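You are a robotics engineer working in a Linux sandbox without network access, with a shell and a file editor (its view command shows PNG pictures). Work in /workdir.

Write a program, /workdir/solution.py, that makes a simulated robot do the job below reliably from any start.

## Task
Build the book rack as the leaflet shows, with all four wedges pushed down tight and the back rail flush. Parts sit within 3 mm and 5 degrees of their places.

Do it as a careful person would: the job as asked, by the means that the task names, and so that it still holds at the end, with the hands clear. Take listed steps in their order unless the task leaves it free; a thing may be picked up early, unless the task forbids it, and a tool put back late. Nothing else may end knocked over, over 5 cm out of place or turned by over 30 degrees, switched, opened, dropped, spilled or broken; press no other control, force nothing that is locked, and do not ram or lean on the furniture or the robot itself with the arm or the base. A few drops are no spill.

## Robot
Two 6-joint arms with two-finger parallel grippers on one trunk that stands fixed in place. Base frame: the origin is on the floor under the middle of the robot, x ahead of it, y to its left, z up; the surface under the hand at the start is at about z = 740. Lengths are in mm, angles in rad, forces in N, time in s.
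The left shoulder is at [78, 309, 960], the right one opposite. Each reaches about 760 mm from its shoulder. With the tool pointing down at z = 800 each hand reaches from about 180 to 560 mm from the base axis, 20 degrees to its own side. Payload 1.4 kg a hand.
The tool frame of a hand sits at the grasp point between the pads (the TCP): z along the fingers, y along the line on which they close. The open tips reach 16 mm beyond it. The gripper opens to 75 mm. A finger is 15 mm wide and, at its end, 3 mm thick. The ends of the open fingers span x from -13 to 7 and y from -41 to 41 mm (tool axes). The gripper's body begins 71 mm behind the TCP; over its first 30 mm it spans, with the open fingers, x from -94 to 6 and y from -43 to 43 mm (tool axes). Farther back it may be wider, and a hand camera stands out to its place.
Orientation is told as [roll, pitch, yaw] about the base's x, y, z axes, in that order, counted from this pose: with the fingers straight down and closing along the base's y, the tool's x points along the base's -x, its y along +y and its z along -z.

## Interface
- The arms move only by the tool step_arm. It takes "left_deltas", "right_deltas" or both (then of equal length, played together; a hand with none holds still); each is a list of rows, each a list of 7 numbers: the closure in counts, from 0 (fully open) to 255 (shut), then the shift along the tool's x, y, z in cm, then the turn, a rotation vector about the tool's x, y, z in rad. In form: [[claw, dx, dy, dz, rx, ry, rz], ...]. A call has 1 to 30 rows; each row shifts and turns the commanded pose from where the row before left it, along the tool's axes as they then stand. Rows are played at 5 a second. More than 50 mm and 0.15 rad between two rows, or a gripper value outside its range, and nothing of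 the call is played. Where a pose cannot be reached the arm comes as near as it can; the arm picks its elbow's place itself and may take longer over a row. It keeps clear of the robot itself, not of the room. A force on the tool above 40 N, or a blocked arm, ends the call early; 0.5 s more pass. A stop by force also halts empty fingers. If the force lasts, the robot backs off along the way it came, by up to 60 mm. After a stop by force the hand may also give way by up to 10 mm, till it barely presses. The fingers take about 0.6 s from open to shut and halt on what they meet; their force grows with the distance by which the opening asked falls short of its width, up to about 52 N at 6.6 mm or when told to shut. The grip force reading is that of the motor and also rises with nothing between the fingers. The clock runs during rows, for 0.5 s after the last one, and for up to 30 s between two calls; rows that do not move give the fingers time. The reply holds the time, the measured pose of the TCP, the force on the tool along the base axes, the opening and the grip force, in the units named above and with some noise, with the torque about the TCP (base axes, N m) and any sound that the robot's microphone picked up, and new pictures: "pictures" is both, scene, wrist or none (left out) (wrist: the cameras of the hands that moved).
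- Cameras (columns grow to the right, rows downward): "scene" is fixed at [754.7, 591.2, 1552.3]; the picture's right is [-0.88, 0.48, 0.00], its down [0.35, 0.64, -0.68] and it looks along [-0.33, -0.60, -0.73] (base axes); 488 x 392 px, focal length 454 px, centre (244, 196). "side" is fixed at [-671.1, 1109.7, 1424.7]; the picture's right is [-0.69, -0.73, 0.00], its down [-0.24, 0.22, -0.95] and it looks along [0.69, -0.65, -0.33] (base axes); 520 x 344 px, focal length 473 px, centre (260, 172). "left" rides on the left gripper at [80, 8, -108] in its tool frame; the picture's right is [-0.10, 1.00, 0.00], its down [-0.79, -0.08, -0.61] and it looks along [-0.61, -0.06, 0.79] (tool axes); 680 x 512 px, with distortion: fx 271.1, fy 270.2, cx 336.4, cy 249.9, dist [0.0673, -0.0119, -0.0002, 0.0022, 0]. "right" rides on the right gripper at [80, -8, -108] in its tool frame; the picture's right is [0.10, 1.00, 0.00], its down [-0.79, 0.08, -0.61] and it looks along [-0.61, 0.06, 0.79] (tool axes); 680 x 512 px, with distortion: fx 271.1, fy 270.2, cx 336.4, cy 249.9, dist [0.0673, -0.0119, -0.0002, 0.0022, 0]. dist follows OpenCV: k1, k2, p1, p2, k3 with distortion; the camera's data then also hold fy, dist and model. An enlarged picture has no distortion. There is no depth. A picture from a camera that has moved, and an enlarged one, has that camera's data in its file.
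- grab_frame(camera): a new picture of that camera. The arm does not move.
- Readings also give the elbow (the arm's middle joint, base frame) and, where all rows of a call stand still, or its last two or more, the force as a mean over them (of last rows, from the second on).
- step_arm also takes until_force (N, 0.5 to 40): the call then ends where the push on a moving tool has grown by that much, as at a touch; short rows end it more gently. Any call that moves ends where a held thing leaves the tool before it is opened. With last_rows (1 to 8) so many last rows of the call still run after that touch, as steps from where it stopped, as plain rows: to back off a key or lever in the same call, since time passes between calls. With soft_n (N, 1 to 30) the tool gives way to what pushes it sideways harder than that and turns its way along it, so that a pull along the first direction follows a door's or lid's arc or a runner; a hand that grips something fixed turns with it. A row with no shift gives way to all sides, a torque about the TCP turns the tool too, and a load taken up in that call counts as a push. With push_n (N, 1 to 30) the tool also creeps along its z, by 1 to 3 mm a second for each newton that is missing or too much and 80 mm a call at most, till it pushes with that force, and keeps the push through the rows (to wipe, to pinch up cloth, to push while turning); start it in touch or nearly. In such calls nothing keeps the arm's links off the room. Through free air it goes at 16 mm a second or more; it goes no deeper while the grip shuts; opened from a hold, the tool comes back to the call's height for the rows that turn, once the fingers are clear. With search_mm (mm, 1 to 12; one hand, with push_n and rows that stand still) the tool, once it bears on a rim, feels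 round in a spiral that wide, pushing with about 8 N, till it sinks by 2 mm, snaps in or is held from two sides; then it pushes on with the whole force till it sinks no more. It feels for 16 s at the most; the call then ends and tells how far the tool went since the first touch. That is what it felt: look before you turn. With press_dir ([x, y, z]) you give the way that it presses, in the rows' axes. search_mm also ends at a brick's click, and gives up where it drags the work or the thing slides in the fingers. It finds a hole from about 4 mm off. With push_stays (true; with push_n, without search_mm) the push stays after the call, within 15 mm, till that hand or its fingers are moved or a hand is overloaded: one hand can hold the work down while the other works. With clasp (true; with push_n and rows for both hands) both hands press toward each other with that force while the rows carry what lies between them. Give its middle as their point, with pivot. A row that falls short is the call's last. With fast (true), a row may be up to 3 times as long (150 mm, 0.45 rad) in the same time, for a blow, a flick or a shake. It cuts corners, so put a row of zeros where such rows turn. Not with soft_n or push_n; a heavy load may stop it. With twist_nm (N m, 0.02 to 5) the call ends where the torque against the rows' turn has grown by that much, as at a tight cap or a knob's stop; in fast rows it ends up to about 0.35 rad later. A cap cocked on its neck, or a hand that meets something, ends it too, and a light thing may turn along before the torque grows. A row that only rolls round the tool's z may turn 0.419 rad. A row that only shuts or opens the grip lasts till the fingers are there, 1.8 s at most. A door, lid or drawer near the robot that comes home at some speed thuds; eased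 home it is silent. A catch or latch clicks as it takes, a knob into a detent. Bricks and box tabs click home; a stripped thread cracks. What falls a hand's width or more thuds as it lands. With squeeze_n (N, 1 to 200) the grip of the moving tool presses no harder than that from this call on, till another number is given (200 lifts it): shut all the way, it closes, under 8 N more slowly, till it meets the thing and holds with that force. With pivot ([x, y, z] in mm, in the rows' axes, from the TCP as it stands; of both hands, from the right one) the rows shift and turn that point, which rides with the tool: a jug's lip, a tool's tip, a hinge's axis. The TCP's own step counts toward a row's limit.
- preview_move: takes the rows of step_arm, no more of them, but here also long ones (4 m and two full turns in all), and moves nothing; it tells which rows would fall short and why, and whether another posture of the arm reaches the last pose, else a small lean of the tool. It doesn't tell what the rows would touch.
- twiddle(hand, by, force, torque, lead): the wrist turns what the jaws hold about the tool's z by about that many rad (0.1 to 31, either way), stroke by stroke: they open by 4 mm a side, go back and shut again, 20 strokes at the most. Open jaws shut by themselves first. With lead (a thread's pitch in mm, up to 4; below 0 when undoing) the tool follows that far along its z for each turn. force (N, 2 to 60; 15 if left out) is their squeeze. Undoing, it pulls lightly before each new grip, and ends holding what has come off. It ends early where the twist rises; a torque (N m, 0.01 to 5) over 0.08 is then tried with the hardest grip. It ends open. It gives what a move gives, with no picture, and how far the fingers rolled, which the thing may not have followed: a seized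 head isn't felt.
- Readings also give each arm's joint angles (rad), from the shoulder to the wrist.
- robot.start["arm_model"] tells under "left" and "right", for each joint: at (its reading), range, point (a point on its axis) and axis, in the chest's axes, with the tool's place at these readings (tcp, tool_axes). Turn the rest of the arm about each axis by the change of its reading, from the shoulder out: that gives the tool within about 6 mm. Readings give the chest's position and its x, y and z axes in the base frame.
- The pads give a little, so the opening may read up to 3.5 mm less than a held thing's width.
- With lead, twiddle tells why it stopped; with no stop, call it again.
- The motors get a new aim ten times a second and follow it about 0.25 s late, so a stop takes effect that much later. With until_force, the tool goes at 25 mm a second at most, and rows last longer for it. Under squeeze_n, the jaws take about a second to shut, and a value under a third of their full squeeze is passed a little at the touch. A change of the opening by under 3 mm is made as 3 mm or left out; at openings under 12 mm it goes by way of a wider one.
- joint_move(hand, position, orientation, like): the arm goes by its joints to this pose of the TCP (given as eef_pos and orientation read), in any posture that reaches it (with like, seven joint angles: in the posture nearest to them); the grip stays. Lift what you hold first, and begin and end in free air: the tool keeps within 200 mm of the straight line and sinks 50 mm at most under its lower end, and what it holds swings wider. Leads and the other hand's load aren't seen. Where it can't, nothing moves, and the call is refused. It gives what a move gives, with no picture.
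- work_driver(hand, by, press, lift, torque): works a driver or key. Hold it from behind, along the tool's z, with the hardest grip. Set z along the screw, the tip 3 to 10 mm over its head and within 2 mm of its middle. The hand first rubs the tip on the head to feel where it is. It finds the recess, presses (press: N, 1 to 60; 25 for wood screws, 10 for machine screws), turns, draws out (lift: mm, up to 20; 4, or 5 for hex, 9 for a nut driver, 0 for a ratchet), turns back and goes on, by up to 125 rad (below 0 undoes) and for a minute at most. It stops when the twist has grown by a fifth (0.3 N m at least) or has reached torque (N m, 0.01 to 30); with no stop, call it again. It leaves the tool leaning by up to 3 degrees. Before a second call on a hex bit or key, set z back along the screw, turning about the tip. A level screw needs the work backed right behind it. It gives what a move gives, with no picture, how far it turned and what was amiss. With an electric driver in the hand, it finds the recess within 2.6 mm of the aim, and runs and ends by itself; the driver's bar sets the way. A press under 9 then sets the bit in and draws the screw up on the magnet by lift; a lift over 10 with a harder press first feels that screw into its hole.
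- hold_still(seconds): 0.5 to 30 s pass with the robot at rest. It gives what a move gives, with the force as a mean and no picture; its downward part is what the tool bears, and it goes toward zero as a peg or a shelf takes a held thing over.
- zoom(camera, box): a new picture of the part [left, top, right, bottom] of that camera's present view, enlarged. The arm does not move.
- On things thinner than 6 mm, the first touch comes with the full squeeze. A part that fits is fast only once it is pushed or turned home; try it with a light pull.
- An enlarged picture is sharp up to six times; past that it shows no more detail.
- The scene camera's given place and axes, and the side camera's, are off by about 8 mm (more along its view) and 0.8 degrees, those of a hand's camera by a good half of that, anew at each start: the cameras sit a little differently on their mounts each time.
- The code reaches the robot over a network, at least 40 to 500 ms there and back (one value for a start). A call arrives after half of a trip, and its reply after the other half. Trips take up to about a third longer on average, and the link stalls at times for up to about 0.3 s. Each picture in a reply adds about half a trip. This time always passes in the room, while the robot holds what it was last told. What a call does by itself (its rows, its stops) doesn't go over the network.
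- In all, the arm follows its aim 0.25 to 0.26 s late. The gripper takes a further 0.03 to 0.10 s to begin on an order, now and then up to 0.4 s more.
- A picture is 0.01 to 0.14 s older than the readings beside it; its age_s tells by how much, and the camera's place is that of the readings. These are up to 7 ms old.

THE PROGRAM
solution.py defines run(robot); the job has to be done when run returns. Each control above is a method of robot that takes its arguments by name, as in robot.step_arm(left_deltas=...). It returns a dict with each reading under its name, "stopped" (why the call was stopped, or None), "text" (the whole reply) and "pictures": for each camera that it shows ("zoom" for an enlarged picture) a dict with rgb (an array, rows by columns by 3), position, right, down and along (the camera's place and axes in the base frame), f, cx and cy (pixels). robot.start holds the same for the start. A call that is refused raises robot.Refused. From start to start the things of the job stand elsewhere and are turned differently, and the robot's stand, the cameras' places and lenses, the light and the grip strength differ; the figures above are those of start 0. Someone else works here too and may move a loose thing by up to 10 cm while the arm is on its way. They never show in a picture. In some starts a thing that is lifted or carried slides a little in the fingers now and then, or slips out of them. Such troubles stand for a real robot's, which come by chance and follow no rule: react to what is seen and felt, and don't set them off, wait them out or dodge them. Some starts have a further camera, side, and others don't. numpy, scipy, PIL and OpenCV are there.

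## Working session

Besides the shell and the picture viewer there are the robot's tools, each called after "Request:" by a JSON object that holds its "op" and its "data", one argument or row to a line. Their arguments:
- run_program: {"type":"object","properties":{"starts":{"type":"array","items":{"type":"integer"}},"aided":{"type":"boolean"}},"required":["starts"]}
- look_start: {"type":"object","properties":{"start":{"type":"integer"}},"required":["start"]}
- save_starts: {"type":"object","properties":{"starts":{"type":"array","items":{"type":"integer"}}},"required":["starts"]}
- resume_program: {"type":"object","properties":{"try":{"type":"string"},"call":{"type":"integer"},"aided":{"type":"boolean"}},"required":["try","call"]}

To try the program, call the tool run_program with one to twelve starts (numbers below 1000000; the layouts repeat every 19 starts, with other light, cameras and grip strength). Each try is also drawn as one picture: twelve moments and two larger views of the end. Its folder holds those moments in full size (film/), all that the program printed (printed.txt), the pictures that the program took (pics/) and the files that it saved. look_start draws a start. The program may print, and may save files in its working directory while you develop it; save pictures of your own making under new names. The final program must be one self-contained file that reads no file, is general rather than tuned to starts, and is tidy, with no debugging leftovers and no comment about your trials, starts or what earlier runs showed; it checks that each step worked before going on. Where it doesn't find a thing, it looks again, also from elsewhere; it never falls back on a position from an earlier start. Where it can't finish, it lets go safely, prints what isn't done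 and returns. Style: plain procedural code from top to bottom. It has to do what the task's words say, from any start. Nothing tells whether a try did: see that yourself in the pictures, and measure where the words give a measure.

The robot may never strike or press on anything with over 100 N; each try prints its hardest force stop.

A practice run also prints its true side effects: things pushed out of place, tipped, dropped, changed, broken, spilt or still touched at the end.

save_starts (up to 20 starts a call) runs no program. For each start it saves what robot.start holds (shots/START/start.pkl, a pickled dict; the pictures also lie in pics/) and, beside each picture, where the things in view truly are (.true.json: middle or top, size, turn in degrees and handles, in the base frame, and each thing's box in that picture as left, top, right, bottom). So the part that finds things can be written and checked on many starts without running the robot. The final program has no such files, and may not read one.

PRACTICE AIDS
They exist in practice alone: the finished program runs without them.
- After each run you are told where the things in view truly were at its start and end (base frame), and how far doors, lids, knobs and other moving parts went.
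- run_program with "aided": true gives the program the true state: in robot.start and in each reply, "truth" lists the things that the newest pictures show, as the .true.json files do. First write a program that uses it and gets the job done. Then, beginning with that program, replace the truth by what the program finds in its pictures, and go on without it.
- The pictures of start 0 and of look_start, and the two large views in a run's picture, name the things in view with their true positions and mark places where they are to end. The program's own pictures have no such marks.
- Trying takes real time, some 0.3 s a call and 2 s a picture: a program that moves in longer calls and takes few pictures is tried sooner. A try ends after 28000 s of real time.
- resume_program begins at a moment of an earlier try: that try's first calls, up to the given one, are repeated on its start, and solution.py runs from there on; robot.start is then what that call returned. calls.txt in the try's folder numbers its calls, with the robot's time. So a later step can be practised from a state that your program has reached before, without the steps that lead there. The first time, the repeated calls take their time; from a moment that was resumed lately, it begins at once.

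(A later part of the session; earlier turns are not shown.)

```bash
cd /workdir; wc -l src/*.py; cat src/e_motion.py
```

```text
  207 src/a_geo.py
   44 src/b_arm.py
  131 src/c_filter.py
  381 src/d_vision.py
  242 src/e_motion.py
   92 src/f_steps.py
   97 src/g_hands.py
  360 src/h_steps.py
  217 src/i_run.py
 1771 total
# ---------------------------------------------------------------- moving

FRICTION = np.array([0.45, 1.4, 1.2, 1.2, 1.1, 0.8]) * DEG
STIFFNESS = np.array([80, 80, 80, 10, 10, 10]) * 1000.0
LIGHT_PULL = np.array([1.5, 1.5, 1.5, 6, 6, 4]) * DEG
WEIGHT = {"left board": 1.2, "right board": 1.2, "divider": 0.6, "rail": 0.6}
EMPTY = 3
UP = np.array([0, 0, 1.0])
TRUNK = np.array([(-200, 110), (-400, 400), (0, 1010)])
# Room that the arms keep out of, counted from the stands: the leaflet behind, the other kit to the left, the wall to the right.
KEEP_OUT = np.array([(165, 450, -650, 50, 0, 40), (200, 450, -650, 50, 0, 280), (-220, 150, 215, 900, 0, 25),
                     (-220, 150, 420, 900, 0, 180), (-900, 500, -1200, -895, 0, 900)], float).reshape(-1, 3, 2)


def aimed(heading, lean):
    """The tool's axes when it leans so far from straight down, pointing toward this heading, its camera behind."""
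    return turn(z=heading) @ turn(y=-lean) @ DOWN


def joints_for(hand, tool):
    """The joint readings at which the tool truly has this pose, kept within the joints' ranges."""
    q = inverse(hand, inv(where(hand + " base")) @ tool)[0] - joint_error(hand)
    q[2] = max(q[2], 0.45)
    return np.clip(q, JOINT_RANGE[:, 0] + 0.035, JOINT_RANGE[:, 1] - 0.035)


def tool_at(hand, q):
    return where(hand + " base") @ forward(hand, q + joint_error(hand))[0]


def strain(hand, tool):
    """How near a pose is to the end of the arm's reach, to a joint's limit or to the trunk: 0 is easy, over 1 is too near."""
    q, room = inverse(hand, inv(where(hand + " base")) @ tool)
    q = q - joint_error(hand)
    free = np.minimum(q - JOINT_RANGE[:, 0], JOINT_RANGE[:, 1] - q).min()
    trunk = norm(np.maximum(np.abs((tool @ arms[hand]["mount"])[:3, 3]) - TRUNK[:, 1], 0))
    return max(0, (0.35 - free) / 0.29, (60 - room) / 52, (q[2] - 2.5) / 0.3, (abs(q[0]) - 1.1) / 0.4,
               (abs(q[4] - np.pi / 2) - 0.9) / 0.4, (90 - trunk) / 50)


def arm_boxes(hand):
    return [(solid["boxes"] * norm(M[:3, :3], axis=0)[:, None], M / np.r_[norm(M[:3, :3], axis=0), 1])
            for solid, M in robot_solids(hand)]


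def obstacles(hand, leaving_out=()):
    """The boxes of all that an arm must not touch, each with its pose."""
    boxes = part_boxes([*leaving_out, arms[hand]["holds"]]) + arm_boxes(OTHER[hand]) + [(TRUNK[None], np.eye(4))]
    return boxes + ([(KEEP_OUT, where("stands"))] if "stands" in parts() else [])


def arm_dots(hand, q, opening):
    """Points all over an arm at these joint readings, and over what it holds."""
    tool, held = tool_at(hand, q), arms[hand]["holds"]
    solids = gripper_solids(tool, opening) + link_solids(hand, q)[1:]
    if held:
        solids.append((things[held]["shape"], tool @ things[held]["pose"]))
    return np.vstack([apply(M, solid["dots"]) for solid, M in solids])


def clearance(hand, q, opening, boxes):
    """How far an arm keeps from boxes; the table counts as 10 mm lower than it is."""
    dots = arm_dots(hand, q, opening)
    return min(gap(dots, boxes), dots[:, 2].min() - TABLE + 10)


def send(hand, commands):
    """Plays joint commands as rows."""
    arm, rows, poses = arms[hand], [], []
    last = arm["command"]
    for q in commands:
        goal, start = forward(hand, np.clip(q, JOINT_RANGE[:, 0] + 0.005, JOINT_RANGE[:, 1] - 0.005))[0], last
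        distance, angle = apart(start, goal)
        count = int(max(distance / 45, angle / 8)) + 1
        for i in range(count):
            step = inv(last) @ blend(start, goal, (i + 1) / count)
            move, twist = np.round(step[:3, 3] / 10, 2), np.round(rotvec(step), 3)
            last = last @ pose(cv2.Rodrigues(twist)[0], move * 10)
            rows.append([arm["claw"], *move.tolist(), *twist.tolist()])
            poses.append(last)
    for i in range(0, len(rows), 30):
        reply = note(session["robot"].step_arm(**{hand + "_deltas": rows[i:i + 30]}))
        arm["command"] = poses[i:i + 30][-1]
        short = [text for key, text in reply.items() if key.startswith(hand + " hand out of reach")]
        if short and not reply["stopped"]:
            session["dev"]("SHORT", short)  # DEV
            note(session["robot"].joint_move(hand=hand, position=reply[hand + "_eef_pos"], orientation=reply[hand + "_orientation"]))
        if short or reply["stopped"]:
            arm.update(command=reading(reply, hand), aim=arm["q"], way=np.zeros(6), push=np.zeros(6))
            raise Trouble("the %s hand was stopped: %s" % (hand, reply["stopped"] or short[0]))
        if arm["holds"] and arm["opening"] < EMPTY:
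            raise Trouble("the %s has slipped out of the %s hand" % (arm["holds"], hand))


def give(hand, q, force, point):
    """By how much the soft joints must be commanded past these angles to push with this force at this point of the tool."""
    tool, twists, _ = forward(hand, q + joint_error(hand))
    return np.r_[force, np.cross(apply(tool, point), force)] @ twists / STIFFNESS


def led(hand, path):
    """The commands that take the arm along these joint readings. Each joint is led by as much as friction holds it back."""
    arm, commands = arms[hand], []
    for q in path:
        arm["way"], arm["aim"] = np.clip(arm["way"] + (q - arm["aim"]) / 0.001, -1, 1), q
        lead = arm["lead"].mean(0) + arm["way"] * np.diff(arm["lead"], axis=0)[0] / 2
        commands.append(q + lead + give(hand, q, UP * WEIGHT.get(arm["holds"], 0), (0, 0, 15)))
    return commands


def rest(hand):
    """The commands that let the arm come to rest and then take the lead off."""
    arm = arms[hand]
    commands = led(hand, [arm["aim"]])
    arm["way"] = np.zeros(6)
    return commands + led(hand, [arm["aim"]])


def line(hand, stops, speed):
    """Joint readings along straight lines from the present aim through these tool poses, at so many mm a row."""
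    path, start = [], tool_at(hand, arms[hand]["aim"])
    for stop in stops:
        distance, angle = apart(start, stop)
        count = int(max(distance, 4 * angle) / speed) + 1
        path += [joints_for(hand, blend(start, stop, (i + 1) / count)) for i in range(count)]
        start = stop
    return path


def glide(hand, *stops, speed=6):
    """Moves along straight lines."""
    send(hand, led(hand, line(hand, stops, speed)) + rest(hand))


def tow(hand, *stops, speed=6):
    """Moves along straight lines against friction: where the arm falls short it aims farther, up to a light pull."""
    path, extra = line(hand, stops, speed), np.zeros(6)
    send(hand, led(hand, path))
    for _ in range(4):
        distance, angle = apart(where(hand), stops[-1])
        if distance < 3 and angle < 1:
            break
        short = path[-1] - arms[hand]["q"]
        extra = np.clip(extra + short + np.clip(short / 0.003, -1, 1) * FRICTION * 0.1, -LIGHT_PULL, LIGHT_PULL)
        send(hand, [led(hand, path[-1:])[0] + extra] * 2)


def route(hand, goal, level):
    """Joint readings that lead up to a level, across and down to the goal."""
    start = tool_at(hand, arms[hand]["aim"])
    over = [joints_for(hand, shift(z=max(0, level - M[2, 3])) @ M) for M in (start, goal)]
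    stops, path = [arms[hand]["aim"], *over, joints_for(hand, goal)], [arms[hand]["aim"]]
    for a, b in zip(stops, stops[1:]):
        if norm(b - a) > 1e-4:
            count = int(max(np.abs(b - a).max() / 0.075, apart(tool_at(hand, a), tool_at(hand, b))[0] / 22)) + 2
            path += [a + (b - a) * (1 - np.cos(np.pi * (i + 1) / count)) / 2 for i in range(count)]
    return path


def travel(hand, goal):
    """Goes to a tool pose by the lowest way that keeps clear of everything, leaving a load room to sink in the fingers."""
    boxes, margin = obstacles(hand), 34 if arms[hand]["holds"] else 22
    lowest, options = min(goal[2, 3], where(hand)[2, 3]), []
    for lift in (0, 25, 50, 80, 110, 145, 180, 230, 290, 360):
        path = route(hand, goal, lowest + lift)
        tools = [tool_at(hand, q) for q in path]
        gaps = np.array([clearance(hand, q, arms[hand]["opening"], boxes) for q in path])
        ends = [gaps[k] - 2 + 0.15 * np.array([apart(M, tools[k])[0] for M in tools]) for k in (0, -1)]
        options.append((np.max(np.minimum(margin, np.minimum(*ends)) - gaps), lift, path))
        if options[-1][0] <= 0:
            break
    short, _, path = min(options, key=lambda option: option[0])
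    if short > margin - 6 or gaps[-1] < 0:
        raise Trouble("the %s hand has no clear way" % hand)
    send(hand, led(hand, path[1:]) + rest(hand))
    if np.abs(arms[hand]["q"] - path[-1]).max() > 4 * DEG:
        raise Trouble("the %s hand has met something" % hand)


def run_up(hand, goal, direction):
    """Joint readings that back off a little and come to a pose with every joint turning as it will for a move this way."""
    q = joints_for(hand, goal)
    way = np.where(joints_for(hand, shift(*direction) @ goal) >= q, 1, -1)
    return [q - way * FRICTION * share for share in (0.4, 0.8, 0.8, 0.79, 0.55, 0.3, 0.1, 0)]


def settle(hand, goal, direction=-UP, within=0.8):
    """Brings the tool to a pose in free air as exactly as it will go, learning the joints' friction."""
    arm = arms[hand]
    for _ in range(3):
        commands = led(hand, run_up(hand, goal, direction))
        side = (arm["way"] > 0).astype(int), np.arange(6)
        send(hand, commands + commands[-1:] + rest(hand))
        distance, angle = apart(where(hand), goal)
        if distance > 12:
            raise Trouble("the %s hand has met something" % hand)
        arm["lead"][side] += 0.7 * (arm["aim"] - arm["q"])
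        arm["lead"] = np.clip(arm["lead"], np.outer([-1.6, 0.4], FRICTION), np.outer([-0.4, 1.6], FRICTION))
        session["dev"]("settle", hand, (arm["aim"] - arm["q"]) / DEG, apart(where(hand), goal))  # DEV
        if distance < within and angle < within / 2:
            break


def relax(hand):
    """Takes the push off: the arm is to stay where it is."""
    arm = arms[hand]
    arm["way"] = np.zeros(6)
    if norm(arm["push"]) > 4 * DEG:
        shove(hand, [], 0 * UP)
        doubt(hand + " slack", 4 * SLACK)
    arm.update(aim=arm["q"], push=np.zeros(6))
    send(hand, led(hand, [arm["q"]]))


def set_claw(hand, opening):
    arms[hand]["claw"] = int(np.clip(round(255 * (1 - opening / 75)), 0, 255))
    note(session["robot"].step_arm(**{hand + "_deltas": [[arms[hand]["claw"], 0, 0, 0, 0, 0, 0]] * 3}))


def park(*hands):
    for hand in hands:
        ahead = 130 * (arms[hand]["holds"] == "rail")
        goal = (shift(100, 580, 1000) @ aimed(50, 8) if hand == "left" else shift(250, -295, 1000) @ aimed(0, 8)) @ shift(-ahead)
        if np.abs(joints_for(hand, goal) - arms[hand]["q"]).max() > 4 * DEG:
            travel(hand, goal)


def camera_toward(hand, target, heading, tilt, distance):
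    """The tool pose from which the hand's camera sees a point past the fingers, looking so far from straight down."""
    axes = aimed(heading, tilt - 18)
    return shift(*target) @ axes @ shift(*-(arms[hand]["mount"][:3, 3] + distance * np.array([-np.sin(18 * DEG), 0, np.cos(18 * DEG)])))


def shove(hand, stops, force, point=(0, 0, 0), speed=3):
    """Moves along straight lines, or stays, while the push at a point of the tool changes evenly to this force."""
    arm = arms[hand]
    path = line(hand, stops, speed) if stops else [arm["aim"]] * 8
    pushes = np.linspace(arm["push"], give(hand, path[-1], force, point), len(path) + 1)[1:]
    arm["push"] = pushes[-1]
    send(hand, led(hand, path) + pushes)
```

```bash
cd /workdir; cat src/h_steps.py
```

```text
# ---------------------------------------------------------------- the steps of the leaflet

def rail_grips(places, rolls=(0,)):
    return [(shift(0, y, 21 if roll else 17.6) @ turn(y=roll) @ aimed(90, lean), abs(y) / 300 + abs(roll) / 20 + abs(lean - 25) / 100)
            for y in places for lean in (10, 25, 40) for roll in rolls]


def clear_rail():
    """Stands the rail to the right of the stands, out of the way."""
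    spots = [where("stands") @ shift(x, -735, 0) @ turn(z=yaw) for x in (-100, -70, -40) for yaw in (90, -90)]
    grips = rail_grips((0, 40, -40, 80, -80), (0, 12, -12, 24, -24))
    if min(apart(spot, where("rail"))[0] for spot in spots) < 40 and not arms["right"]["holds"]:
        return
    hand = take("rail", grips, 12, ["right"])
    lift(hand)
    look(hand)
    spot = min(spots, key=lambda M: strain(hand, grip_for(hand, M)))
    travel(hand, grip_for(hand, shift(z=36) @ spot))
    look(hand)
    settle(hand, grip_for(hand, shift(z=14) @ spot), within=2)
    glide(hand, grip_for(hand, shift(z=-3) @ spot), speed=3)
    leave_on_table(hand)
    lift(hand)
    recheck("rail", hand)
    park(hand)


def shelf_way(goal, hand=None):
    """Poses along which the shelf slides to the goal. It and the hand that holds it keep as clear of the stands as can be."""
    start, boxes, ways = where("shelf"), part_boxes(["shelf"]), []
    for swing, back, along in product((0.5, 1, 0.15), (0.5, 0.25, 0, 0.8), (0.5, 0.75, 1, 0.1)):
        bend = pose(blend(start, goal, swing)[:3, :3], start[:3, 3] + (goal - start)[:3, 3] * (back, along, 0))
        way = [blend(a, b, share) for a, b in ((start, bend), (bend, goal)) for share in np.arange(1, 7) / 6]
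        dots = [arm_dots(hand, joints_for(hand, grip_for(hand, M)), 28) if hand else apply(M, SHELF["dots"]) for M in way]
        gaps = np.array([gap(points, boxes) for points in dots])
        reach = max(1, *[strain(hand, grip_for(hand, M)) for M in way]) if hand else 1
        ways.append((np.sum(np.maximum(0, 20 - gaps) ** 2) + 1000 * (reach - 1), way))
        if ways[-1][0] == 0:
            break
    return min(ways, key=lambda option: option[0])[1]


def place_shelf():
    """Step 1: slides the shelf by a tenon to where both hands can work on it."""
    grips = [(shift(x, 140 * end, 41) @ turn(y=roll) @ aimed(heading * end, lean), abs(roll) / 12 + abs(lean - 25) / 100 + (heading > 0) / 4)
             for x in (-32, 32) for end in (1, -1) for heading in (-90, 90) for lean in (10, 25, 40) for roll in (0, 12, -12, 24, -24)]
    goal = where("stands") @ shift(-166, -376, 0)
    for _ in range(5):
        if apart(goal, where("shelf"))[1] > 90:
            reverse("shelf")
        distance, angle = apart(goal, where("shelf"))
        session["dev"]("shelf off", distance, angle)  # DEV
        room = min(gap(apply(where("shelf") @ shift(y=y), BOARD["dots"]), [(STANDS["boxes"], where("stands"))]) for y in (-176, 176))
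        if distance < 12 and angle < 3 and room > 9:
            return
        hand = take("shelf", grips, 28, later=shelf_way(goal)[1::2])
        tow(hand, *[grip_for(hand, M) for M in shelf_way(goal, hand)], speed=10)
        session["dev"]("dragged", v6(inv(goal) @ where("shelf")))  # DEV
        leave_on_table(hand)
        lift(hand)
        recheck("shelf", hand)
        park(hand)
    raise Trouble("the shelf is not where it can be worked on")


def corners(*ranges):
    return list(product(*ranges))


def above(name, place):
    """How far the highest corner of a part stands above where it would be at this place on the shelf."""
    dots = things[name]["shape"]["dots"]
    return np.max((apply(on_shelf(name), dots) - apply(place, dots))[:, 2])


def on_shelf(name):
    return inv(where("shelf")) @ where(name)


def held_to(hand, place):
    """The tool pose that puts the held part at this place on the shelf."""
    return grip_for(hand, where("shelf") @ place)


def inspect(points, touched=(), hands=HANDS):
    """Looks at some points of the rack with the hands' cameras. Parts that were touched may have moved."""
    for name in touched:
        doubt(name, things[name]["play"])
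    fits = [look(hand, apply(where("shelf"), points), touched) for hand in hands]
    for name in ("shelf", *touched):
        seen = [fit[name] for fit in fits if fit[name] is not None]
        if seen and max(seen) < GOOD_FIT:
            raise Trouble("the %s is not where it was" % name)


def start_board(hand, joint):
    """Brings the held end board onto the ends of the tenons, with the other hand watching."""
    name, s, aside = hand + " board", SIDE[hand], 0.0
    lift(hand)
    travel(hand, held_to(hand, shift(0, s * 178, 36)))
    watch(OTHER[hand], apply(where("shelf"), (0, s * 145, 45)), s * 75, 100)
    inspect(joint, [name])
    for _ in range(6):
        settle(hand, held_to(hand, shift(aside, s * 169, 4)), within=1.3)
        inspect(joint)
        session["dev"]("hover", v6(on_shelf(name)))  # DEV
        way = [held_to(hand, shift(aside + x, s * y, -2)) for x, y in ((0, 167), (0, 157), (2.5, 153), (-2.5, 149), (0, 144))]
        shove(hand, way, where("shelf")[:3, :3] @ (0, -s, -1.5), apply(things[name]["pose"], (0, 0, 20)), 2.5)
        relax(hand)
        inspect(joint, ["shelf"])
        session["dev"]("in", v6(on_shelf(name)))  # DEV
        if on_tenons(name):
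            return
        aside = np.clip(aside - 0.6 * on_shelf(name)[0, 3], -3, 3)
        glide(hand, held_to(hand, shift(aside, s * 172, 8)))
    raise Trouble("the %s does not go onto the tenons" % name)


def on_tenons(name):
    x, y, z = on_shelf(name)[:3, 3]
    return abs(x) < 5 and abs(y) < 159 and z < 5


def fit_board(hand):
    """Step 2: slides an end board over the tenons, up to the shoulder."""
    name, s = hand + " board", SIDE[hand]
    grips = [(shift(-3, 0, 75) @ aimed(0, lean), abs(lean - 25) / 50) for lean in (10, 18, 25, 32, 40)]
    joint = corners((-75, 75), (s * 80, s * 175), (0, 125))
    if not any(on_tenons(side + " board") for side in HANDS):
        place_shelf()
    take(name, grips, 15, [hand], [where("shelf") @ shift(y=s * y) for y in (117, 175)])
    if not on_tenons(name):
        start_board(hand, joint)
    for force in (2.5, 3, 3.5, 4):
        out, point = s * on_shelf(name)[1, 3], apply(things[name]["pose"], (0, 0, 15))
        shove(hand, [held_to(hand, shift(0, s * out, -2))], where("shelf")[:3, :3] @ (0, -1.5 * s, -2), point, 2)
        shove(hand, [held_to(hand, shift(0, s * 115, -1))], where("shelf")[:3, :3] @ (0, -s * force, -2), point, 2.5)
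        relax(hand)
        things["shelf"]["pose"] = where("shelf") @ shift(y=s * min(0, s * on_shelf(name)[1, 3] - 117.5))
        inspect(joint, ["shelf"])
        session["dev"]("home", v6(on_shelf(name)))  # DEV
        if not 118.7 < s * on_shelf(name)[1, 3] < out - 4:
            break
    release(hand, "shelf", shift(y=on_shelf(name)[1, 3]), spread(0.7, 1, 0.2, 0.5, 0.2, 0.7), about(shift(z=39), spread(0.3, 0.4, 0.1, 1, 0.1, 0.4)))
    lift(hand)
    inspect(joint, ["shelf", name])
    session["dev"]("left", v6(on_shelf(name)))  # DEV
    if s * on_shelf(name)[1, 3] > 119.5:
        raise Trouble("the %s is not up to the shoulder" % name)
    park(OTHER[hand], hand)


WEDGE_GRIP = shift(0, 7.5, 63) @ aimed(-90, 40)


def wedge_place(x, end, out, height, lean=4):
    """A wedge's pose on the shelf with its tip so far out from the middle and so high, leaning away from the board."""
    return shift(x, end * out, height) @ turn(z=90 - 90 * end) @ turn(x=-lean)


def ease_in(hand, mouth, corner, tilt, points, heading=None, back=2.5, hover=6, depth=12, force=2, wall=False):
    """Works the held part into a tight opening: tilted, one corner first, over to the walls beside it, then straight down.

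    mouth is the part's place on the shelf when that corner is level with the rim. With a heading, the other hand watches from there.
    Where a wall stands over the opening, the part goes down along it."""
    name, corner = arms[hand]["holds"], np.array(corner, float)
    toward, watchers = np.sign(corner) * (1, 1, 0), [hand] if heading is None else [hand, OTHER[hand]]

    def place(share, aside, height):
        return shift(z=height) @ mouth @ shift(*corner - aside * toward) @ turn(*share * np.array(tilt)) @ shift(*-corner)

    def tool(share, aside, height):
        return held_to(hand, place(share, aside, height))

    travel(hand, tool(1, back + 1.5, hover + 28))
    if heading is not None:
        watch(OTHER[hand], apply(where("shelf"), np.mean(points, 0)), heading, 120)
    inspect(points, [name], watchers)
    for again in range(5):
        if again:
            relax(hand)
            glide(hand, shift(z=14) @ where(hand), tool(1, back, hover + 6))
            inspect(points, ["shelf"], watchers)
        for _ in range(3):
            settle(hand, tool(1, back, hover), within=1.3)
            inspect(points, (), watchers)
            session["dev"]("hover", v6(inv(place(1, back, hover)) @ on_shelf(name)))  # DEV
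            if norm((where(hand) - tool(1, back, hover))[:2, 3]) < 1.8:
                break
        sideways, point = 2 * (where("shelf") @ mouth)[:3, :3] @ toward / norm(toward), apply(things[name]["pose"], corner)
        if hover > 10:
            shove(hand, [tool(1, back, 7)], -1.5 * UP, point, 2)
            inspect(points, (), watchers)
            session["dev"]("gate", v6(inv(place(1, back, 7)) @ on_shelf(name)), above(name, place(1, back, 7)))  # DEV
            if above(name, place(1, back, 7)) > 5:
                continue
        aside = np.array([back, -1 if wall else back, 0])
        if wall:
            shove(hand, [tool(1, aside, hover)], 0 * UP, point, 1.5)
        shove(hand, [tool(1, aside, -2)], -force * UP, point, 1.5)
        shove(hand, [tool(1, 0, -3)], sideways - 2 * UP, point, 0.7)
        shove(hand, [tool(0, 0, -5)], sideways - 2 * UP, point)
        shove(hand, [tool(0, 0.3, -depth)], -(force + 1) * UP, point)
        inspect(points, ["shelf"], watchers)
        session["dev"]("in", v6(inv(mouth) @ on_shelf(name)))  # DEV
        if above(name, mouth) < -5:
            return
    raise Trouble("the %s does not go in" % name)


def bear_down(hand, name, force, point):
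    """Pushes a gripped part straight down at one of its points."""
    relax(hand)
    shove(hand, [], -force * UP, apply(relative(name, hand)[0], point))
    session["dev"]("bear", force, session["robot"].last[hand + "_ft_force"])  # DEV
    relax(hand)


def stand_wedge(hand, taker):
    """Stands the held wedge on its tip on the shelf, where the taker can get the right grip on it."""
    name, options = arms[hand]["holds"], []
    for x, y, yaw in corners((-35, 0, 35), (-60, -30, 30, 60), range(0, 360, 15)):
        M = where("shelf") @ shift(x, y, 39) @ turn(z=yaw)
        for other in (M @ WEDGE_GRIP, M @ turn(z=180) @ WEDGE_GRIP):
            options.append((max(strain(hand, grip_for(hand, M)), strain(taker, other)) + abs(x) / 200, M, other))
    boxes = part_boxes([name])
    for cost, M, other in sorted(options, key=lambda option: option[0])[:60]:
        room = [clearance(h, joints_for(h, shift(z=20 * (h == hand)) @ tool), 34, boxes) for h, tool in ((hand, grip_for(hand, M)), (taker, other))]
        if cost < 1.1 and min(room) > 15:
            break
    else:
        raise Trouble("there is no place to hand the %s over" % name)
    spot = inv(where("shelf")) @ M
    session["dev"]("station", cost, v6(spot))  # DEV
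    points = apply(spot, corners((-50, 50), (-50, 50), (0, 90)))
    travel(hand, held_to(hand, shift(z=36) @ spot))
    inspect(points, [name], [hand])
    settle(hand, held_to(hand, shift(z=8) @ spot), within=1.3)
    inspect(points, (), [hand])
    for force in (1, 1.7, 2.4):
        shove(hand, [held_to(hand, shift(z=-2) @ spot)], -force * UP, speed=2)
        inspect(points, (), [hand])
        session["dev"]("stood", v6(inv(spot) @ on_shelf(name)))  # DEV
        here = on_shelf(name)
        if here[2, 3] < 39.4:
            break
    release(hand, "shelf", shift(*here[:2, 3], 39) @ turn(z=yaw_of(here)), spread(1.5, 1.5, 0.1, 0.1, 0.1, 2), spread(1, 1, 0, 0, 0, 2))
    lift(hand)
    inspect(points, (), [hand])
    park(hand)


def fetch_wedge(name, hand):
    """Gets a wedge into a hand, gripped so that the fingers will clear the end board."""
    if things[name]["parent"] == OTHER[hand] or (things[name]["parent"] != hand and not ranked_grips(name, [(WEDGE_GRIP, 0)], 34, [hand])):
        carrier = take(name, [(shift(0, 3, 66) @ aimed(-90, lean), abs(lean - 25) / 100) for lean in (0, 12, 25, 40)], 10)
        lift(carrier)
        stand_wedge(carrier, hand)
    take(name, [(WEDGE_GRIP, 0)], 10, [hand])
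    lift(hand)


def fit_wedge(name, hand, x):
    """Step 3: puts a wedge through a tenon, lets it settle, grips it anew and pushes it down tight."""
    end = SIDE[hand]
    points = corners((-60, 60), (120 * end, 160 * end), (10, 115))
    fetch_wedge(name, hand)
    mouth = wedge_place(x, end, 129.5, 39, 5)
    side = min((1, -1), key=lambda side: strain(hand, held_to(hand, mouth @ turn(y=8 * side))))
    ease_in(hand, mouth, (5 * side, -4.5, 0), (-2, 8 * side, 0), points, depth=18, wall=True)
    release(hand, "shelf", wedge_place(x, end, 129.5, 7), spread(0.3, 0.2, 3, 0.3, 0.7, 0.7), spread(0, 0.2, 2, 0.3, 0, 0))
    inspect(points, (), [hand])
    session["dev"]("dropped", v6(on_shelf(name)))  # DEV
    for force in (17, 21, 25):
        glide(hand, where(name) @ shift(y=1) @ WEDGE_GRIP, speed=3)
        set_claw(hand, 0)
        bear_down(hand, name, force, (0, 15, 30))
        set_claw(hand, 28)
        glide(hand, where(name) @ shift(0, 2, 25) @ WEDGE_GRIP)
        inspect(points, ["shelf", name, hand + " board"], [hand])
        session["dev"]("pressed", force, v6(on_shelf(name)))  # DEV
        if on_shelf(name)[2, 3] < 6.2:
            lift(hand, 20)
            return park(hand)
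    raise Trouble("the %s does not go down" % name)


def notch_of(hand):
    """How far out from the middle of the shelf the notch of an end board lies."""
    return SIDE[hand] * apply(on_shelf(hand + " board"), (49, 0, 113))[1]


def square_boards():
    """The wedges tip the end boards inward. Both hands draw their tops apart till they stand upright again."""
    points = {hand: corners((-70, 70), (80 * SIDE[hand], 155 * SIDE[hand]), (10, 125)) for hand in HANDS}
    upright = {hand: shift(10, 117.5 * SIDE[hand], 103) @ aimed(0, 15) for hand in HANDS}
    for most in (9, 12, 15):
        for hand in HANDS:
            set_claw(hand, 36)
            travel(hand, shift(z=55) @ where("shelf") @ upright[hand])
            inspect(points[hand], ["shelf", hand + " board"], [hand])
            settle(hand, shift(z=38) @ where("shelf") @ upright[hand], within=2)
            glide(hand, where("shelf") @ upright[hand], speed=4)
        session["dev"]("notches before", notch_of("left"), notch_of("right"))  # DEV
        for hand in HANDS:
            set_claw(hand, 0)
            relax(hand)
        for force, hand in product([*range(3, most, 3), *range(most, -1, -3)], HANDS):
            shove(hand, [], where("shelf")[:3, :3] @ (0, SIDE[hand] * force, -3), (0, 0, 8))
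        for hand in HANDS:
            relax(hand)
            set_claw(hand, 36)
        for hand in HANDS:
            lift(hand, 55)
            inspect(points[hand], ["shelf", hand + " board"], [hand])
        session["dev"]("notches after", notch_of("left"), notch_of("right"), [round(on_shelf(n)[2, 3], 1) for n in WEDGES])  # DEV
        if min(notch_of(hand) for hand in HANDS) > 116.6:
            break
    park(*HANDS)


def fit_divider():
    """Step 4: sets the divider's tab into the slot of the shelf."""
    hand, seat = "right", shift(z=28)
    points = corners((-70, 70), (-40, 40), (20, 125))
    take("divider", [(shift(0, 0, 55) @ aimed(0, lean), abs(lean - 20) / 50) for lean in (10, 20, 30, 40)], 12, [hand], [where("shelf") @ seat])
    lift(hand)
    ease_in(hand, shift(z=39), (-25, 6, 0), (-8, -7, 0), points, -60, depth=11)
    bear_down(hand, "divider", 8, (0, 0, 11))
    release(hand, "shelf", seat, spread(0.4, 0.3, 1, 0.5, 0.5, 0.6), spread(0.2, 0.2, 1, 0.5, 1, 0.3))
    lift(hand, 55)
    inspect(points, ["shelf", "divider", "left board", "right board"])
    session["dev"]("divider", v6(on_shelf("divider")), v6(on_shelf("left board")), v6(on_shelf("right board")))  # DEV
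    if above("divider", seat) > 2.5:
        raise Trouble("the divider is not down on the shelf")
    park(OTHER[hand], hand)


def fit_rail():
    """Step 5: lets the rail down over the boards, slides it back into their notches and pushes it flush."""
    hand, points = "right", corners((25, 70), (-145, 145), (80, 150))
    if things["rail"]["parent"] == "shelf":
        take("rail", rail_grips((-60,)), 12, [hand])
    clear_rail()
    if min(notch_of(side) for side in HANDS) < 116.8:
        square_boards()
    seat = shift(49, (notch_of("left") - notch_of("right")) / 2, 92)
    take("rail", rail_grips((-60,)), 12, [hand], [where("shelf") @ seat])
    lift(hand)
    ease_in(hand, shift(z=13.5) @ seat, (6, 0, 14.5), (0, 10, 0), points, -45, back=7, hover=20, depth=14, force=3)
    bear_down(hand, "rail", 10, (0, -20, 14))
    release(hand, "shelf", seat, spread(0.6, 0.6, 1.5, 0.7, 2, 0.3), spread(0.2, 0.2, 1, 0.5, 1, 0.1))
    lift(hand)
    inspect(points, ["shelf", "rail", "left board", "right board"])
    session["dev"]("rail", v6(on_shelf("rail")), above("rail", seat))  # DEV
    if above("rail", seat) > 2.5:
        raise Trouble("the rail is not flush")
    park(OTHER[hand], hand)
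```

```bash
cd /workdir; cat dev/sum.py; cat dev/wrap.sh; cat dev/final.sh; cat src/i_run.py src/g_hands.py
```

```text
"""sum.py batch...: compact summary of logged runs"""
import glob,sys,re,numpy as np
for r in sorted(sum([glob.glob('/workdir/runs/%s_*'%a) for a in sys.argv[1:]],[])):
    o=[];cur=''
    for l in open(r+'/dev.txt',errors='replace'):
        w=l.split()
        if len(w)<3: continue
        k=w[2];v=[float(x) for x in re.findall(r'-?\d+\.?\d*',l.split('[',1)[1])] if '[' in l and k not in('SHORT','settle') else []
        if k=='grip': cur=w[3][0]+(w[4] if w[3]=='wedge' else 'b' if w[4]=='board' else '')
        if k=='in' and cur not in('lb','rb') and v[2]>-5: o.append('%s-miss(%.0f,%.0f,%.0f)@%s'%(cur,*v[:3],w[0]))
        if k=='in' and cur in('lb','rb'): o.append('%s%.0f'%(cur,abs(v[1])))
        if k=='stood': o.append('s%.1f'%v[2])
        if k=='pressed' and w[3]!='17': o.append('%s-press%s'%(cur,w[3]))
        if k=='gate' and v[-1]>5: o.append('gate%.0f'%v[-1])
        if k=='grasp' and max(map(abs,v[:3]))>3: o.append('%s-grasp%s'%(cur,v[:3]))
        if k=='notches' and w[3]=='after': o.append('sq(%.1f,%.1f)'%(float(w[4]),float(w[5])))
        if k=='rail': o.append('flush%.1f'%v[-1])
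        if k=='dragged': o.append('drag')
        if k in('TROUBLE','SOUND','SHORT','DROP'): o.append('<%s %s>'%(w[0],' '.join(w[3:])[:60]))
    print(r.split('/')[-1],*o)
# wrap.sh [run ck first]
cd /workdir; sh dev/build.sh
if [ -z "$1" ]; then A="hook.install(robot);begin(hook.R);first=0"; else A="hook.install(robot,'/workdir/runs/$1/ck/$(printf %04d $2).pkl');first=$3"; fi
cat > solution.py <<G
import sys
sys.path.insert(0,'/workdir/dev')
import sol,hook
from sol import *
def run(robot):
    $A
    $4
    try: work(first)
    finally: hook.finish()
G
cd /workdir; cat src/[a-z]_*.py | grep -v '# DEV$' | python3 -c "
import sys,re
s=sys.stdin.read()
s=re.sub(r'\n{4,}','\n\n\n',s)
s=re.sub(r'([^\n])\n(# -{20})',r'\1\n\n\n\2',s)
s=re.sub(r'([^\n])\n\n(# -{20})',r'\1\n\n\n\2',s)
open('solution.py','w').write(s.rstrip()+'\n')"
python3 -c "import ast;ast.parse(open('/workdir/solution.py').read())"; wc -l solution.py
# ---------------------------------------------------------------- when something goes wrong

def resting(name):
    """The ways in which a part can rest on the table, upright first."""
    tips = [turn(y=90), turn(y=-90)] * (name in SLIM) + [turn(x=86), turn(x=-86)] * (name in WEDGES)
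    return UPRIGHT + [shift(z=-apply(M, SHAPES[name]["dots"])[:, 2].min()) @ M for M in tips]


def glimpse(name):
    """Looks with a free hand's camera whether a part is where it is thought to be."""
    spot = apply(where(name), SHAPES[name]["dots"]).mean(0)
    for hand, swing in product(sorted(HANDS, key=lambda hand: -SIDE[hand] * spot[1]), (0, 30)):
        if not arms[hand]["holds"] and view_from(hand, spot, -swing * SIDE[hand], 42, 330):
            seen = shows(hand, name)
            park(hand)
            if seen:
                return True
    return False


def locate(name, near):
    """Finds a part again: where it was last, or round a point, or anywhere on the table. What sits on it has gone with it."""
    if name in parts() and (name == "shelf" or things[name]["parent"]) and glimpse(name):
        return
    riders = [n for n in SHAPES if things[n]["parent"] == name]
    solid = joined((SHAPES[name], np.eye(4)), *[(SHAPES[n], things[n]["pose"]) for n in riders if n not in WEDGES])
    rests = turned([turn(z=yaw_of(where("shelf"))) @ M for M in resting(name)], 90 if name in ("shelf", *SLIM) else 180)
    for n in riders:
        things[n]["shape"] = None
    top = table_top()
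    seek(name, solid, rests, np.clip(near[:2, None] + (-160, 160), top[:, :1], top[:, 1:]), top)
    for n in (name, *riders):
        things[n]["shape"] = SHAPES[n]
    things[name]["fallen"] = where(name)[2, 2] < 0.5
    if things[name]["dropped"]:
        doubt(name, spread(6, 6, 6, 2, 2, 2))
        glimpse(name)


def fallen_grips(name, hand):
    """Grips on a lying part, with the fingertips just clear of its lower side, and its width between them.

    A wedge is taken by its head, the rail so that one end is left for the other hand."""
    rest = max(resting(name), key=lambda M: M[2, :3] @ where(name)[2, :3])
    if name == "rail":
        spots, width = [(0, -SIDE[hand] * rest[2, 0] * y, 14) for y in (20, -20, 60, 90, 132)], 28
        ways = product((90, -90), (10, 25, 40))
    else:
        spots, width = [(0, 0, 58)], 10 if abs(rest[2, 1]) > 0.5 else 17.5
        ways = [(180, 45), (180, 35), (0, -25), (0, -10)]
    grips = []
    for (swing, lean), (rank, spot) in product(ways, enumerate(apply(rest, spots))):
        axes = aimed(np.arctan2(rest[1, 2], rest[0, 2]) / DEG + swing, lean)
        tool = shift(*spot[:2], 1.2 + 6 * abs(np.sin(lean * DEG))) @ axes @ shift(z=-16)
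        grips.append((inv(rest) @ tool, rank ** 2 / 20 + abs(lean - 40) / 150))
    return grips, width


def hands_for_fallen(name):
    """The hands that can pick a lying part up, the better one first."""
    options = []
    for hand in HANDS:
        grips, width = fallen_grips(name, hand)
        options += ranked_grips(name, grips, width + 14, [hand])[:1]
    return [option[1] for option in sorted(options, key=lambda option: option[0])]


def hand_over(giver):
    """Holds the rail upright in the air, where the other hand takes it by its faces."""
    taker, grips, boxes, options = OTHER[giver], rail_grips((-105,))[1:], obstacles(giver), []
    for _ in range(2):
        reverse("rail")
        for x, y, z, yaw in product((360, 420, 480), (-100, 0, 100), (920, 980), range(-60, 61, 15)):
            M = shift(x, y, z) @ turn(z=yaw + 90 - 90 * SIDE[giver])
            tool = grip_for(giver, M)
            if inv(things["rail"]["pose"])[1, 3] > -35:
                options.append((max(strain(giver, tool), strain(taker, M @ grips[0][0])) + abs(yaw) / 300, tool))
    free = (tool for cost, tool in sorted(options, key=lambda option: option[0])
            if cost < 1.1 and clearance(giver, joints_for(giver, tool), 28, boxes) > 40)
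    tool = next(free, None)
    if tool is None:
        raise Trouble("there is no place to hand the rail over")
    session["dev"]("handover", v6(tool))  # DEV
    travel(giver, tool)
    if SIDE[giver] * where("rail")[1, 1] < 0:
        reverse("rail")
    look(giver)
    take("rail", grips, 12, [taker])
    arms[giver]["holds"] = None
    set_claw(giver, 60)
    glide(giver, where(giver) @ shift(z=-50))
    park(giver)


def set_down(hand):
    """Puts what a hand holds on a free spot of the table, upright if the arm can."""
    name, boxes, (xs, ys) = arms[hand]["holds"], obstacles(hand), table_top() + (70, -40)
    for rest in resting(name):
        spots = [shift(x, y, TABLE) @ turn(z=yaw) @ rest
                 for x, y, yaw in product(np.linspace(*xs, 7), np.linspace(*ys, 16), range(0, 360, 30))]
        costs = [strain(hand, grip_for(hand, M)) for M in spots]
        free = (spots[i] for i in np.argsort(costs) if costs[i] < 1
                and clearance(hand, joints_for(hand, grip_for(hand, shift(z=10) @ spots[i])), 40, boxes) > 18)
        spot = next(free, None)
        if spot is not None:
            break
    else:
        raise Trouble("there is no place to put the %s down" % name)
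    session["dev"]("spot", v6(spot))  # DEV
    travel(hand, grip_for(hand, shift(z=36) @ spot))
    for height in (20, 8):
        look(hand)
        settle(hand, grip_for(hand, shift(z=height) @ spot), within=1.3)
    shove(hand, [grip_for(hand, shift(z=-2) @ spot)], -1 * UP, speed=2)
    leave_on_table(hand)
    lift(hand)
    park(hand)


def stand_up(name):
    """Picks up the rail or a wedge that has fallen over and brings it upright. The shelf is moved first if it is in the way."""
    hand = things[name]["parent"]
    if not hand:
        if things["left board"]["parent"] == "stands" and not hands_for_fallen(name):
            place_shelf()
            locate(name, where(name)[:3, 3])
        hand = (hands_for_fallen(name) or HANDS)[0]
        take(name, *fallen_grips(name, hand), [hand], spare=14)
        lift(hand)
    if name in WEDGES:
        stand_wedge(hand, "left" if name in WEDGES[:2] else "right")
    while name == "rail" and (hand == "left" or arms[hand]["opening"] > 20):
        hand_over(hand)
        hand = OTHER[hand]
    things[name]["fallen"] = False


def back_off():
    """Takes both hands clear of the work. A hand keeps what it carries, but not what rests on the table."""
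    for hand in HANDS:
        name = arms[hand]["holds"]
        if name and arms[hand]["opening"] < EMPTY:
            believe(name, things[name]["before"]["play"] + spread(1, 1, 1, 1, 1, 1), dropped=True, **things[name]["before"])
            arms[hand]["holds"] = None
        relax(hand)
        if arms[hand]["holds"] and where(name)[2, 3] < TABLE + 3:
            leave_on_table(hand)
        if not arms[hand]["holds"] and arms[hand]["opening"] < 30:
            set_claw(hand, 34)
        if where(hand)[2, 3] < TABLE + 180:
            lift(hand, 55)
    park(*sorted(HANDS, key=lambda hand: -where(hand)[2, 3]))


def recover(name):
    """Backs off and makes sure again where the shelf and a part are."""
    if name not in things:
        return back_off()
    near = {n: where(n)[:3, 3] for n in ("shelf", name)}
    back_off()
    for n in near:
        if things[n]["parent"] not in HANDS:
            locate(n, near[n])
    if things[name]["fallen"]:
        stand_up(name)


def let_go():
    back_off()
    for hand in HANDS:
        if arms[hand]["holds"]:
            set_down(hand)


# ---------------------------------------------------------------- the job

TRIES = 4
STEPS = [("find the kit", None, survey, ()),
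         ("clear the rail away", "rail", clear_rail, ()),
         ("set the shelf in place", "shelf", place_shelf, ()),
         ("fit the left end board", "left board", fit_board, ("left",)),
         ("fit the right end board", "right board", fit_board, ("right",)),
         ("fit the right back wedge", "wedge 4", fit_wedge, ("wedge 4", "right", 32)),
         ("fit the right front wedge", "wedge 3", fit_wedge, ("wedge 3", "right", -32)),
         ("fit the left back wedge", "wedge 2", fit_wedge, ("wedge 2", "left", 32)),
         ("fit the left front wedge", "wedge 1", fit_wedge, ("wedge 1", "left", -32)),
         ("fit the divider", "divider", fit_divider, ()),
         ("fit the back rail", "rail", fit_rail, ())]


def attempt(name, step, arguments):
    """Does a step, starting it afresh when something goes wrong. Tells whether it worked."""
    for again in range(TRIES):
        try:
            if again:
                recover(name)
            step(*arguments)
            return True
        except (Trouble, session["robot"].Refused) as trouble:
            print("Trouble:", trouble)
            session["dev"]("TROUBLE", trouble)  # DEV
            session["checkpoint"]("trouble")  # DEV
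    return False


def run(robot):
    begin(robot)
    work(0)  # DEV
def work(first):  # DEV
    for number, (text, name, step, arguments) in enumerate(STEPS):
        if number < first: continue  # DEV
        if not attempt(name, step, arguments):
            attempt(None, let_go, ())
            print("Not done:", ", ".join(text for text, *_ in STEPS[number:]))
            return
        session["checkpoint"](text)  # DEV
    print("The book rack is built.")
# ---------------------------------------------------------------- taking and letting go

IN_HAND = spread(2.5, 0.2, 2.5, 0.7, 3, 0.7)


def reverse(name):
    """Counts a part that looks the same from both ends as turned round."""
    at, A = things[name]["at"], adjoint(turn(z=180))
    things[name]["pose"] = things[name]["pose"] @ turn(z=180)
    session["cov"][at, :] = A @ session["cov"][at, :]
    session["cov"][:, at] = session["cov"][:, at] @ A.T
    things[name]["play"] = about(turn(z=180), things[name]["play"])


def recheck(name, hand):
    if not shows(hand, name):
        raise Trouble("the %s is not where it was" % name)


def ranked_grips(name, grips, opening, hands, later=()):
    """The hands and grips that reach a part, both where it is and at its later poses, the easiest first."""
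    options, ranked = [], []
    either_way = name in SLIM and things[name]["parent"] not in HANDS
    for hand, yaw, (grip, cost) in product(hands, (0, 180) if either_way else (0,), grips):
        worst = max(strain(hand, M @ grip) for M in (where(name) @ turn(z=yaw), *later))
        if worst < 1:
            options.append((worst + cost, hand, grip, yaw))
    boxes = {hand: obstacles(hand, [name]) for hand in hands}
    for cost, hand, grip, yaw in sorted(options, key=lambda option: option[0])[:40]:
        here = where(name) @ turn(z=yaw)
        rooms = [clearance(hand, joints_for(hand, M @ grip), opening, boxes[hand]) for M in (here, shift(z=30) @ here, *later)]
        if min(rooms[:2]) > 3:
            ranked.append((cost + max(0, 20 - min(rooms)) / 14, hand, grip, yaw))
    return sorted(ranked, key=lambda option: option[0])


def take(name, grips, width, hands=HANDS, later=(), spare=24):
    """Grips a part where it stands, looking at it from close by first. Gives the hand."""
    if things[name]["parent"] in hands:
        return things[name]["parent"]
    ranked = ranked_grips(name, grips, width + spare, [hand for hand in hands if not arms[hand]["holds"]], later)
    if not ranked:
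        raise Trouble("no hand can reach the " + name)
    _, hand, grip, yaw = ranked[0]
    session["dev"]("grip", name, ranked[0][0], hand, yaw)  # DEV
    if yaw:
        reverse(name)
    set_claw(hand, width + spare)
    travel(hand, shift(z=62) @ where(name) @ grip)
    recheck(name, hand)
    settle(hand, shift(z=24) @ where(name) @ grip, within=1.5)
    recheck(name, hand)
    glide(hand, shift(z=14) @ where(name) @ grip, where(name) @ grip, speed=4)
    session["dev"]("grasp error", v6(inv(where(name) @ grip) @ where(hand)))  # DEV
    set_claw(hand, 0)
    session["dev"]("closed", arms[hand]["opening"], v6(inv(where(name) @ grip) @ where(hand)))  # DEV
    if not width - 5 < arms[hand]["opening"] < width + 2:
        raise Trouble("the %s hand missed the %s" % (hand, name))
    relax(hand)
    seize(hand, name, grip)
    return hand


def seize(hand, name, grip):
    """Notes a part as held. The pads have turned it square to them and drawn it to their middle."""
    off = twist_of(inv(grip) @ inv(where(name)) @ where(hand))
    grip = grip @ expo(off * (1, 0, 1, 0, 1, 0))
    things[name]["before"] = {key: things[name][key] for key in ("parent", "pose", "play")}
    believe(name, about(grip, spread(1, 0.3, 1, 0.7, 1.2, 0.7)), parent=hand, pose=inv(grip), play=about(grip, IN_HAND))
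    arms[hand]["holds"] = name


def grip_for(hand, M):
    """The tool pose that puts the held part at this pose."""
    return M @ inv(things[arms[hand]["holds"]]["pose"])


def release(hand, parent, place, cov, play):
    """Opens the hand. The part is then taken to be at this place on its parent."""
    name = arms[hand]["holds"]
    relax(hand)
    set_claw(hand, arms[hand]["opening"] + 18)
    arms[hand]["holds"] = None
    believe(name, cov, parent=parent, pose=place, play=play)


def lift(hand, height=40):
    glide(hand, shift(z=height) @ where(hand))


def leave_on_table(hand):
    M = where(arms[hand]["holds"])
    release(hand, None, shift(M[0, 3], M[1, 3], TABLE) @ turn(z=yaw_of(M)), spread(3, 3, 0.2, 0.1, 0.1, 2), ON_TABLE)
```

```bash
cd /workdir; python3 dev/sum.py 041; python3 dev/sum.py 038
```

```text
041_start154 drag lb148 rb152 s-0.9 <173 the right hand has met something> s-0.8 w1-miss(-3,-1,-0)@333 sq(117.4,117.6) flush1.4
041_start155 drag lb153 rb-grasp[-2.77, 0.27, -3.73] rb148 s-0.2 s0.1 w3-miss(4,-2,-2)@241 w2-miss(-3,1,0)@289 sq(117.5,117.8) flush1.0
041_start156 drag lb145 rb151 s-0.4 w1-miss(-3,1,0)@297 sq(117.2,117.8) flush1.6
041_start157 drag lb150 rb154 s-0.9 s-0.8 sq(117.5,117.5) flush1.1
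041_start158 <45 the shelf is not where it was> drag lb146 rb156 s-0.5 s-0.4 sq(117.7,117.7) flush1.1
041_start159 drag lb161 lb156 rb157 s-0.3 s0.2 s0.1 sq(117.6,117.6) gate6 flush0.8
041_start160 s-grasp[-0.71, 1.02, -3.11] drag lb150 rb150 s-0.9 w3-grasp[-4.78, -1.8, -3.7] w2-miss(-3,0,0)@253 sq(117.4,117.7) flush1.3
041_start161 drag lb156 rb155 s0.4 s0.3 w2-miss(-3,0,0)@281 w2-miss(-4,0,0)@297 w2-miss(-4,0,0)@310 w1-grasp[2.5, -4.67, 2.52] w1-miss(-3,0,0)@365 w1-miss(-4,1,0)@386 w1-miss(-3,1,0)@403 w1-miss(-6,0,0)@424 w1-miss(-3,0,0)@445 <445 the wedge 1 does not go in> w1-miss(-5,1,0)@476 w1-miss(-4,1,0)@489 w1-miss(-3,0,0)@500 w1-miss(-5,0,0)@521 w1-miss(-3,1,0)@542 <542 the wedge 1 does not go in> w1-miss(-4,0,0)@572 w1-miss(-3,1,0)@593 w1-miss(-3,1,0)@610 sq(117.5,117.9) flush1.3
041_start162 drag lb143 rb159 rb155 s-0.5 s-0.6 w1-miss(-2,-0,-0)@335 sq(117.5,117.5) gate11 gate7 gate7 gate8 gate8 <548 the rail does not go in> gate9 flush1.4
041_start163 drag lb150 rb155 s-0.8 s-0.1 <241 the shelf is not where it was> w2-miss(-3,-0,-0)@300 w2-miss(-3,-1,-0)@312 sq(117.5,117.6) flush1.6
041_start164 drag lb152 rb156 s-0.6 s-0.7 w3-grasp[-0.37, 0.47, -3.06] sq(117.3,117.5) flush0.1
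041_start165 drag lb151 rb159 rb150 s-0.3 w3-grasp[-3.45, 0.07, -3.4] w1-miss(-2,-1,-0)@303 sq(117.5,117.7) flush0.9Traceback (most recent call last):
  File "/workdir/dev/sum.py", line 5, in <module>
    for l in open(r+'/dev.txt',errors='replace'):
             ~~~~^^^^^^^^^^^^^^^^^^^^^^^^^^^^^^^
FileNotFoundError: [Errno 2] No such file or directory: '/workdir/runs/038_start142/dev.txt'
```

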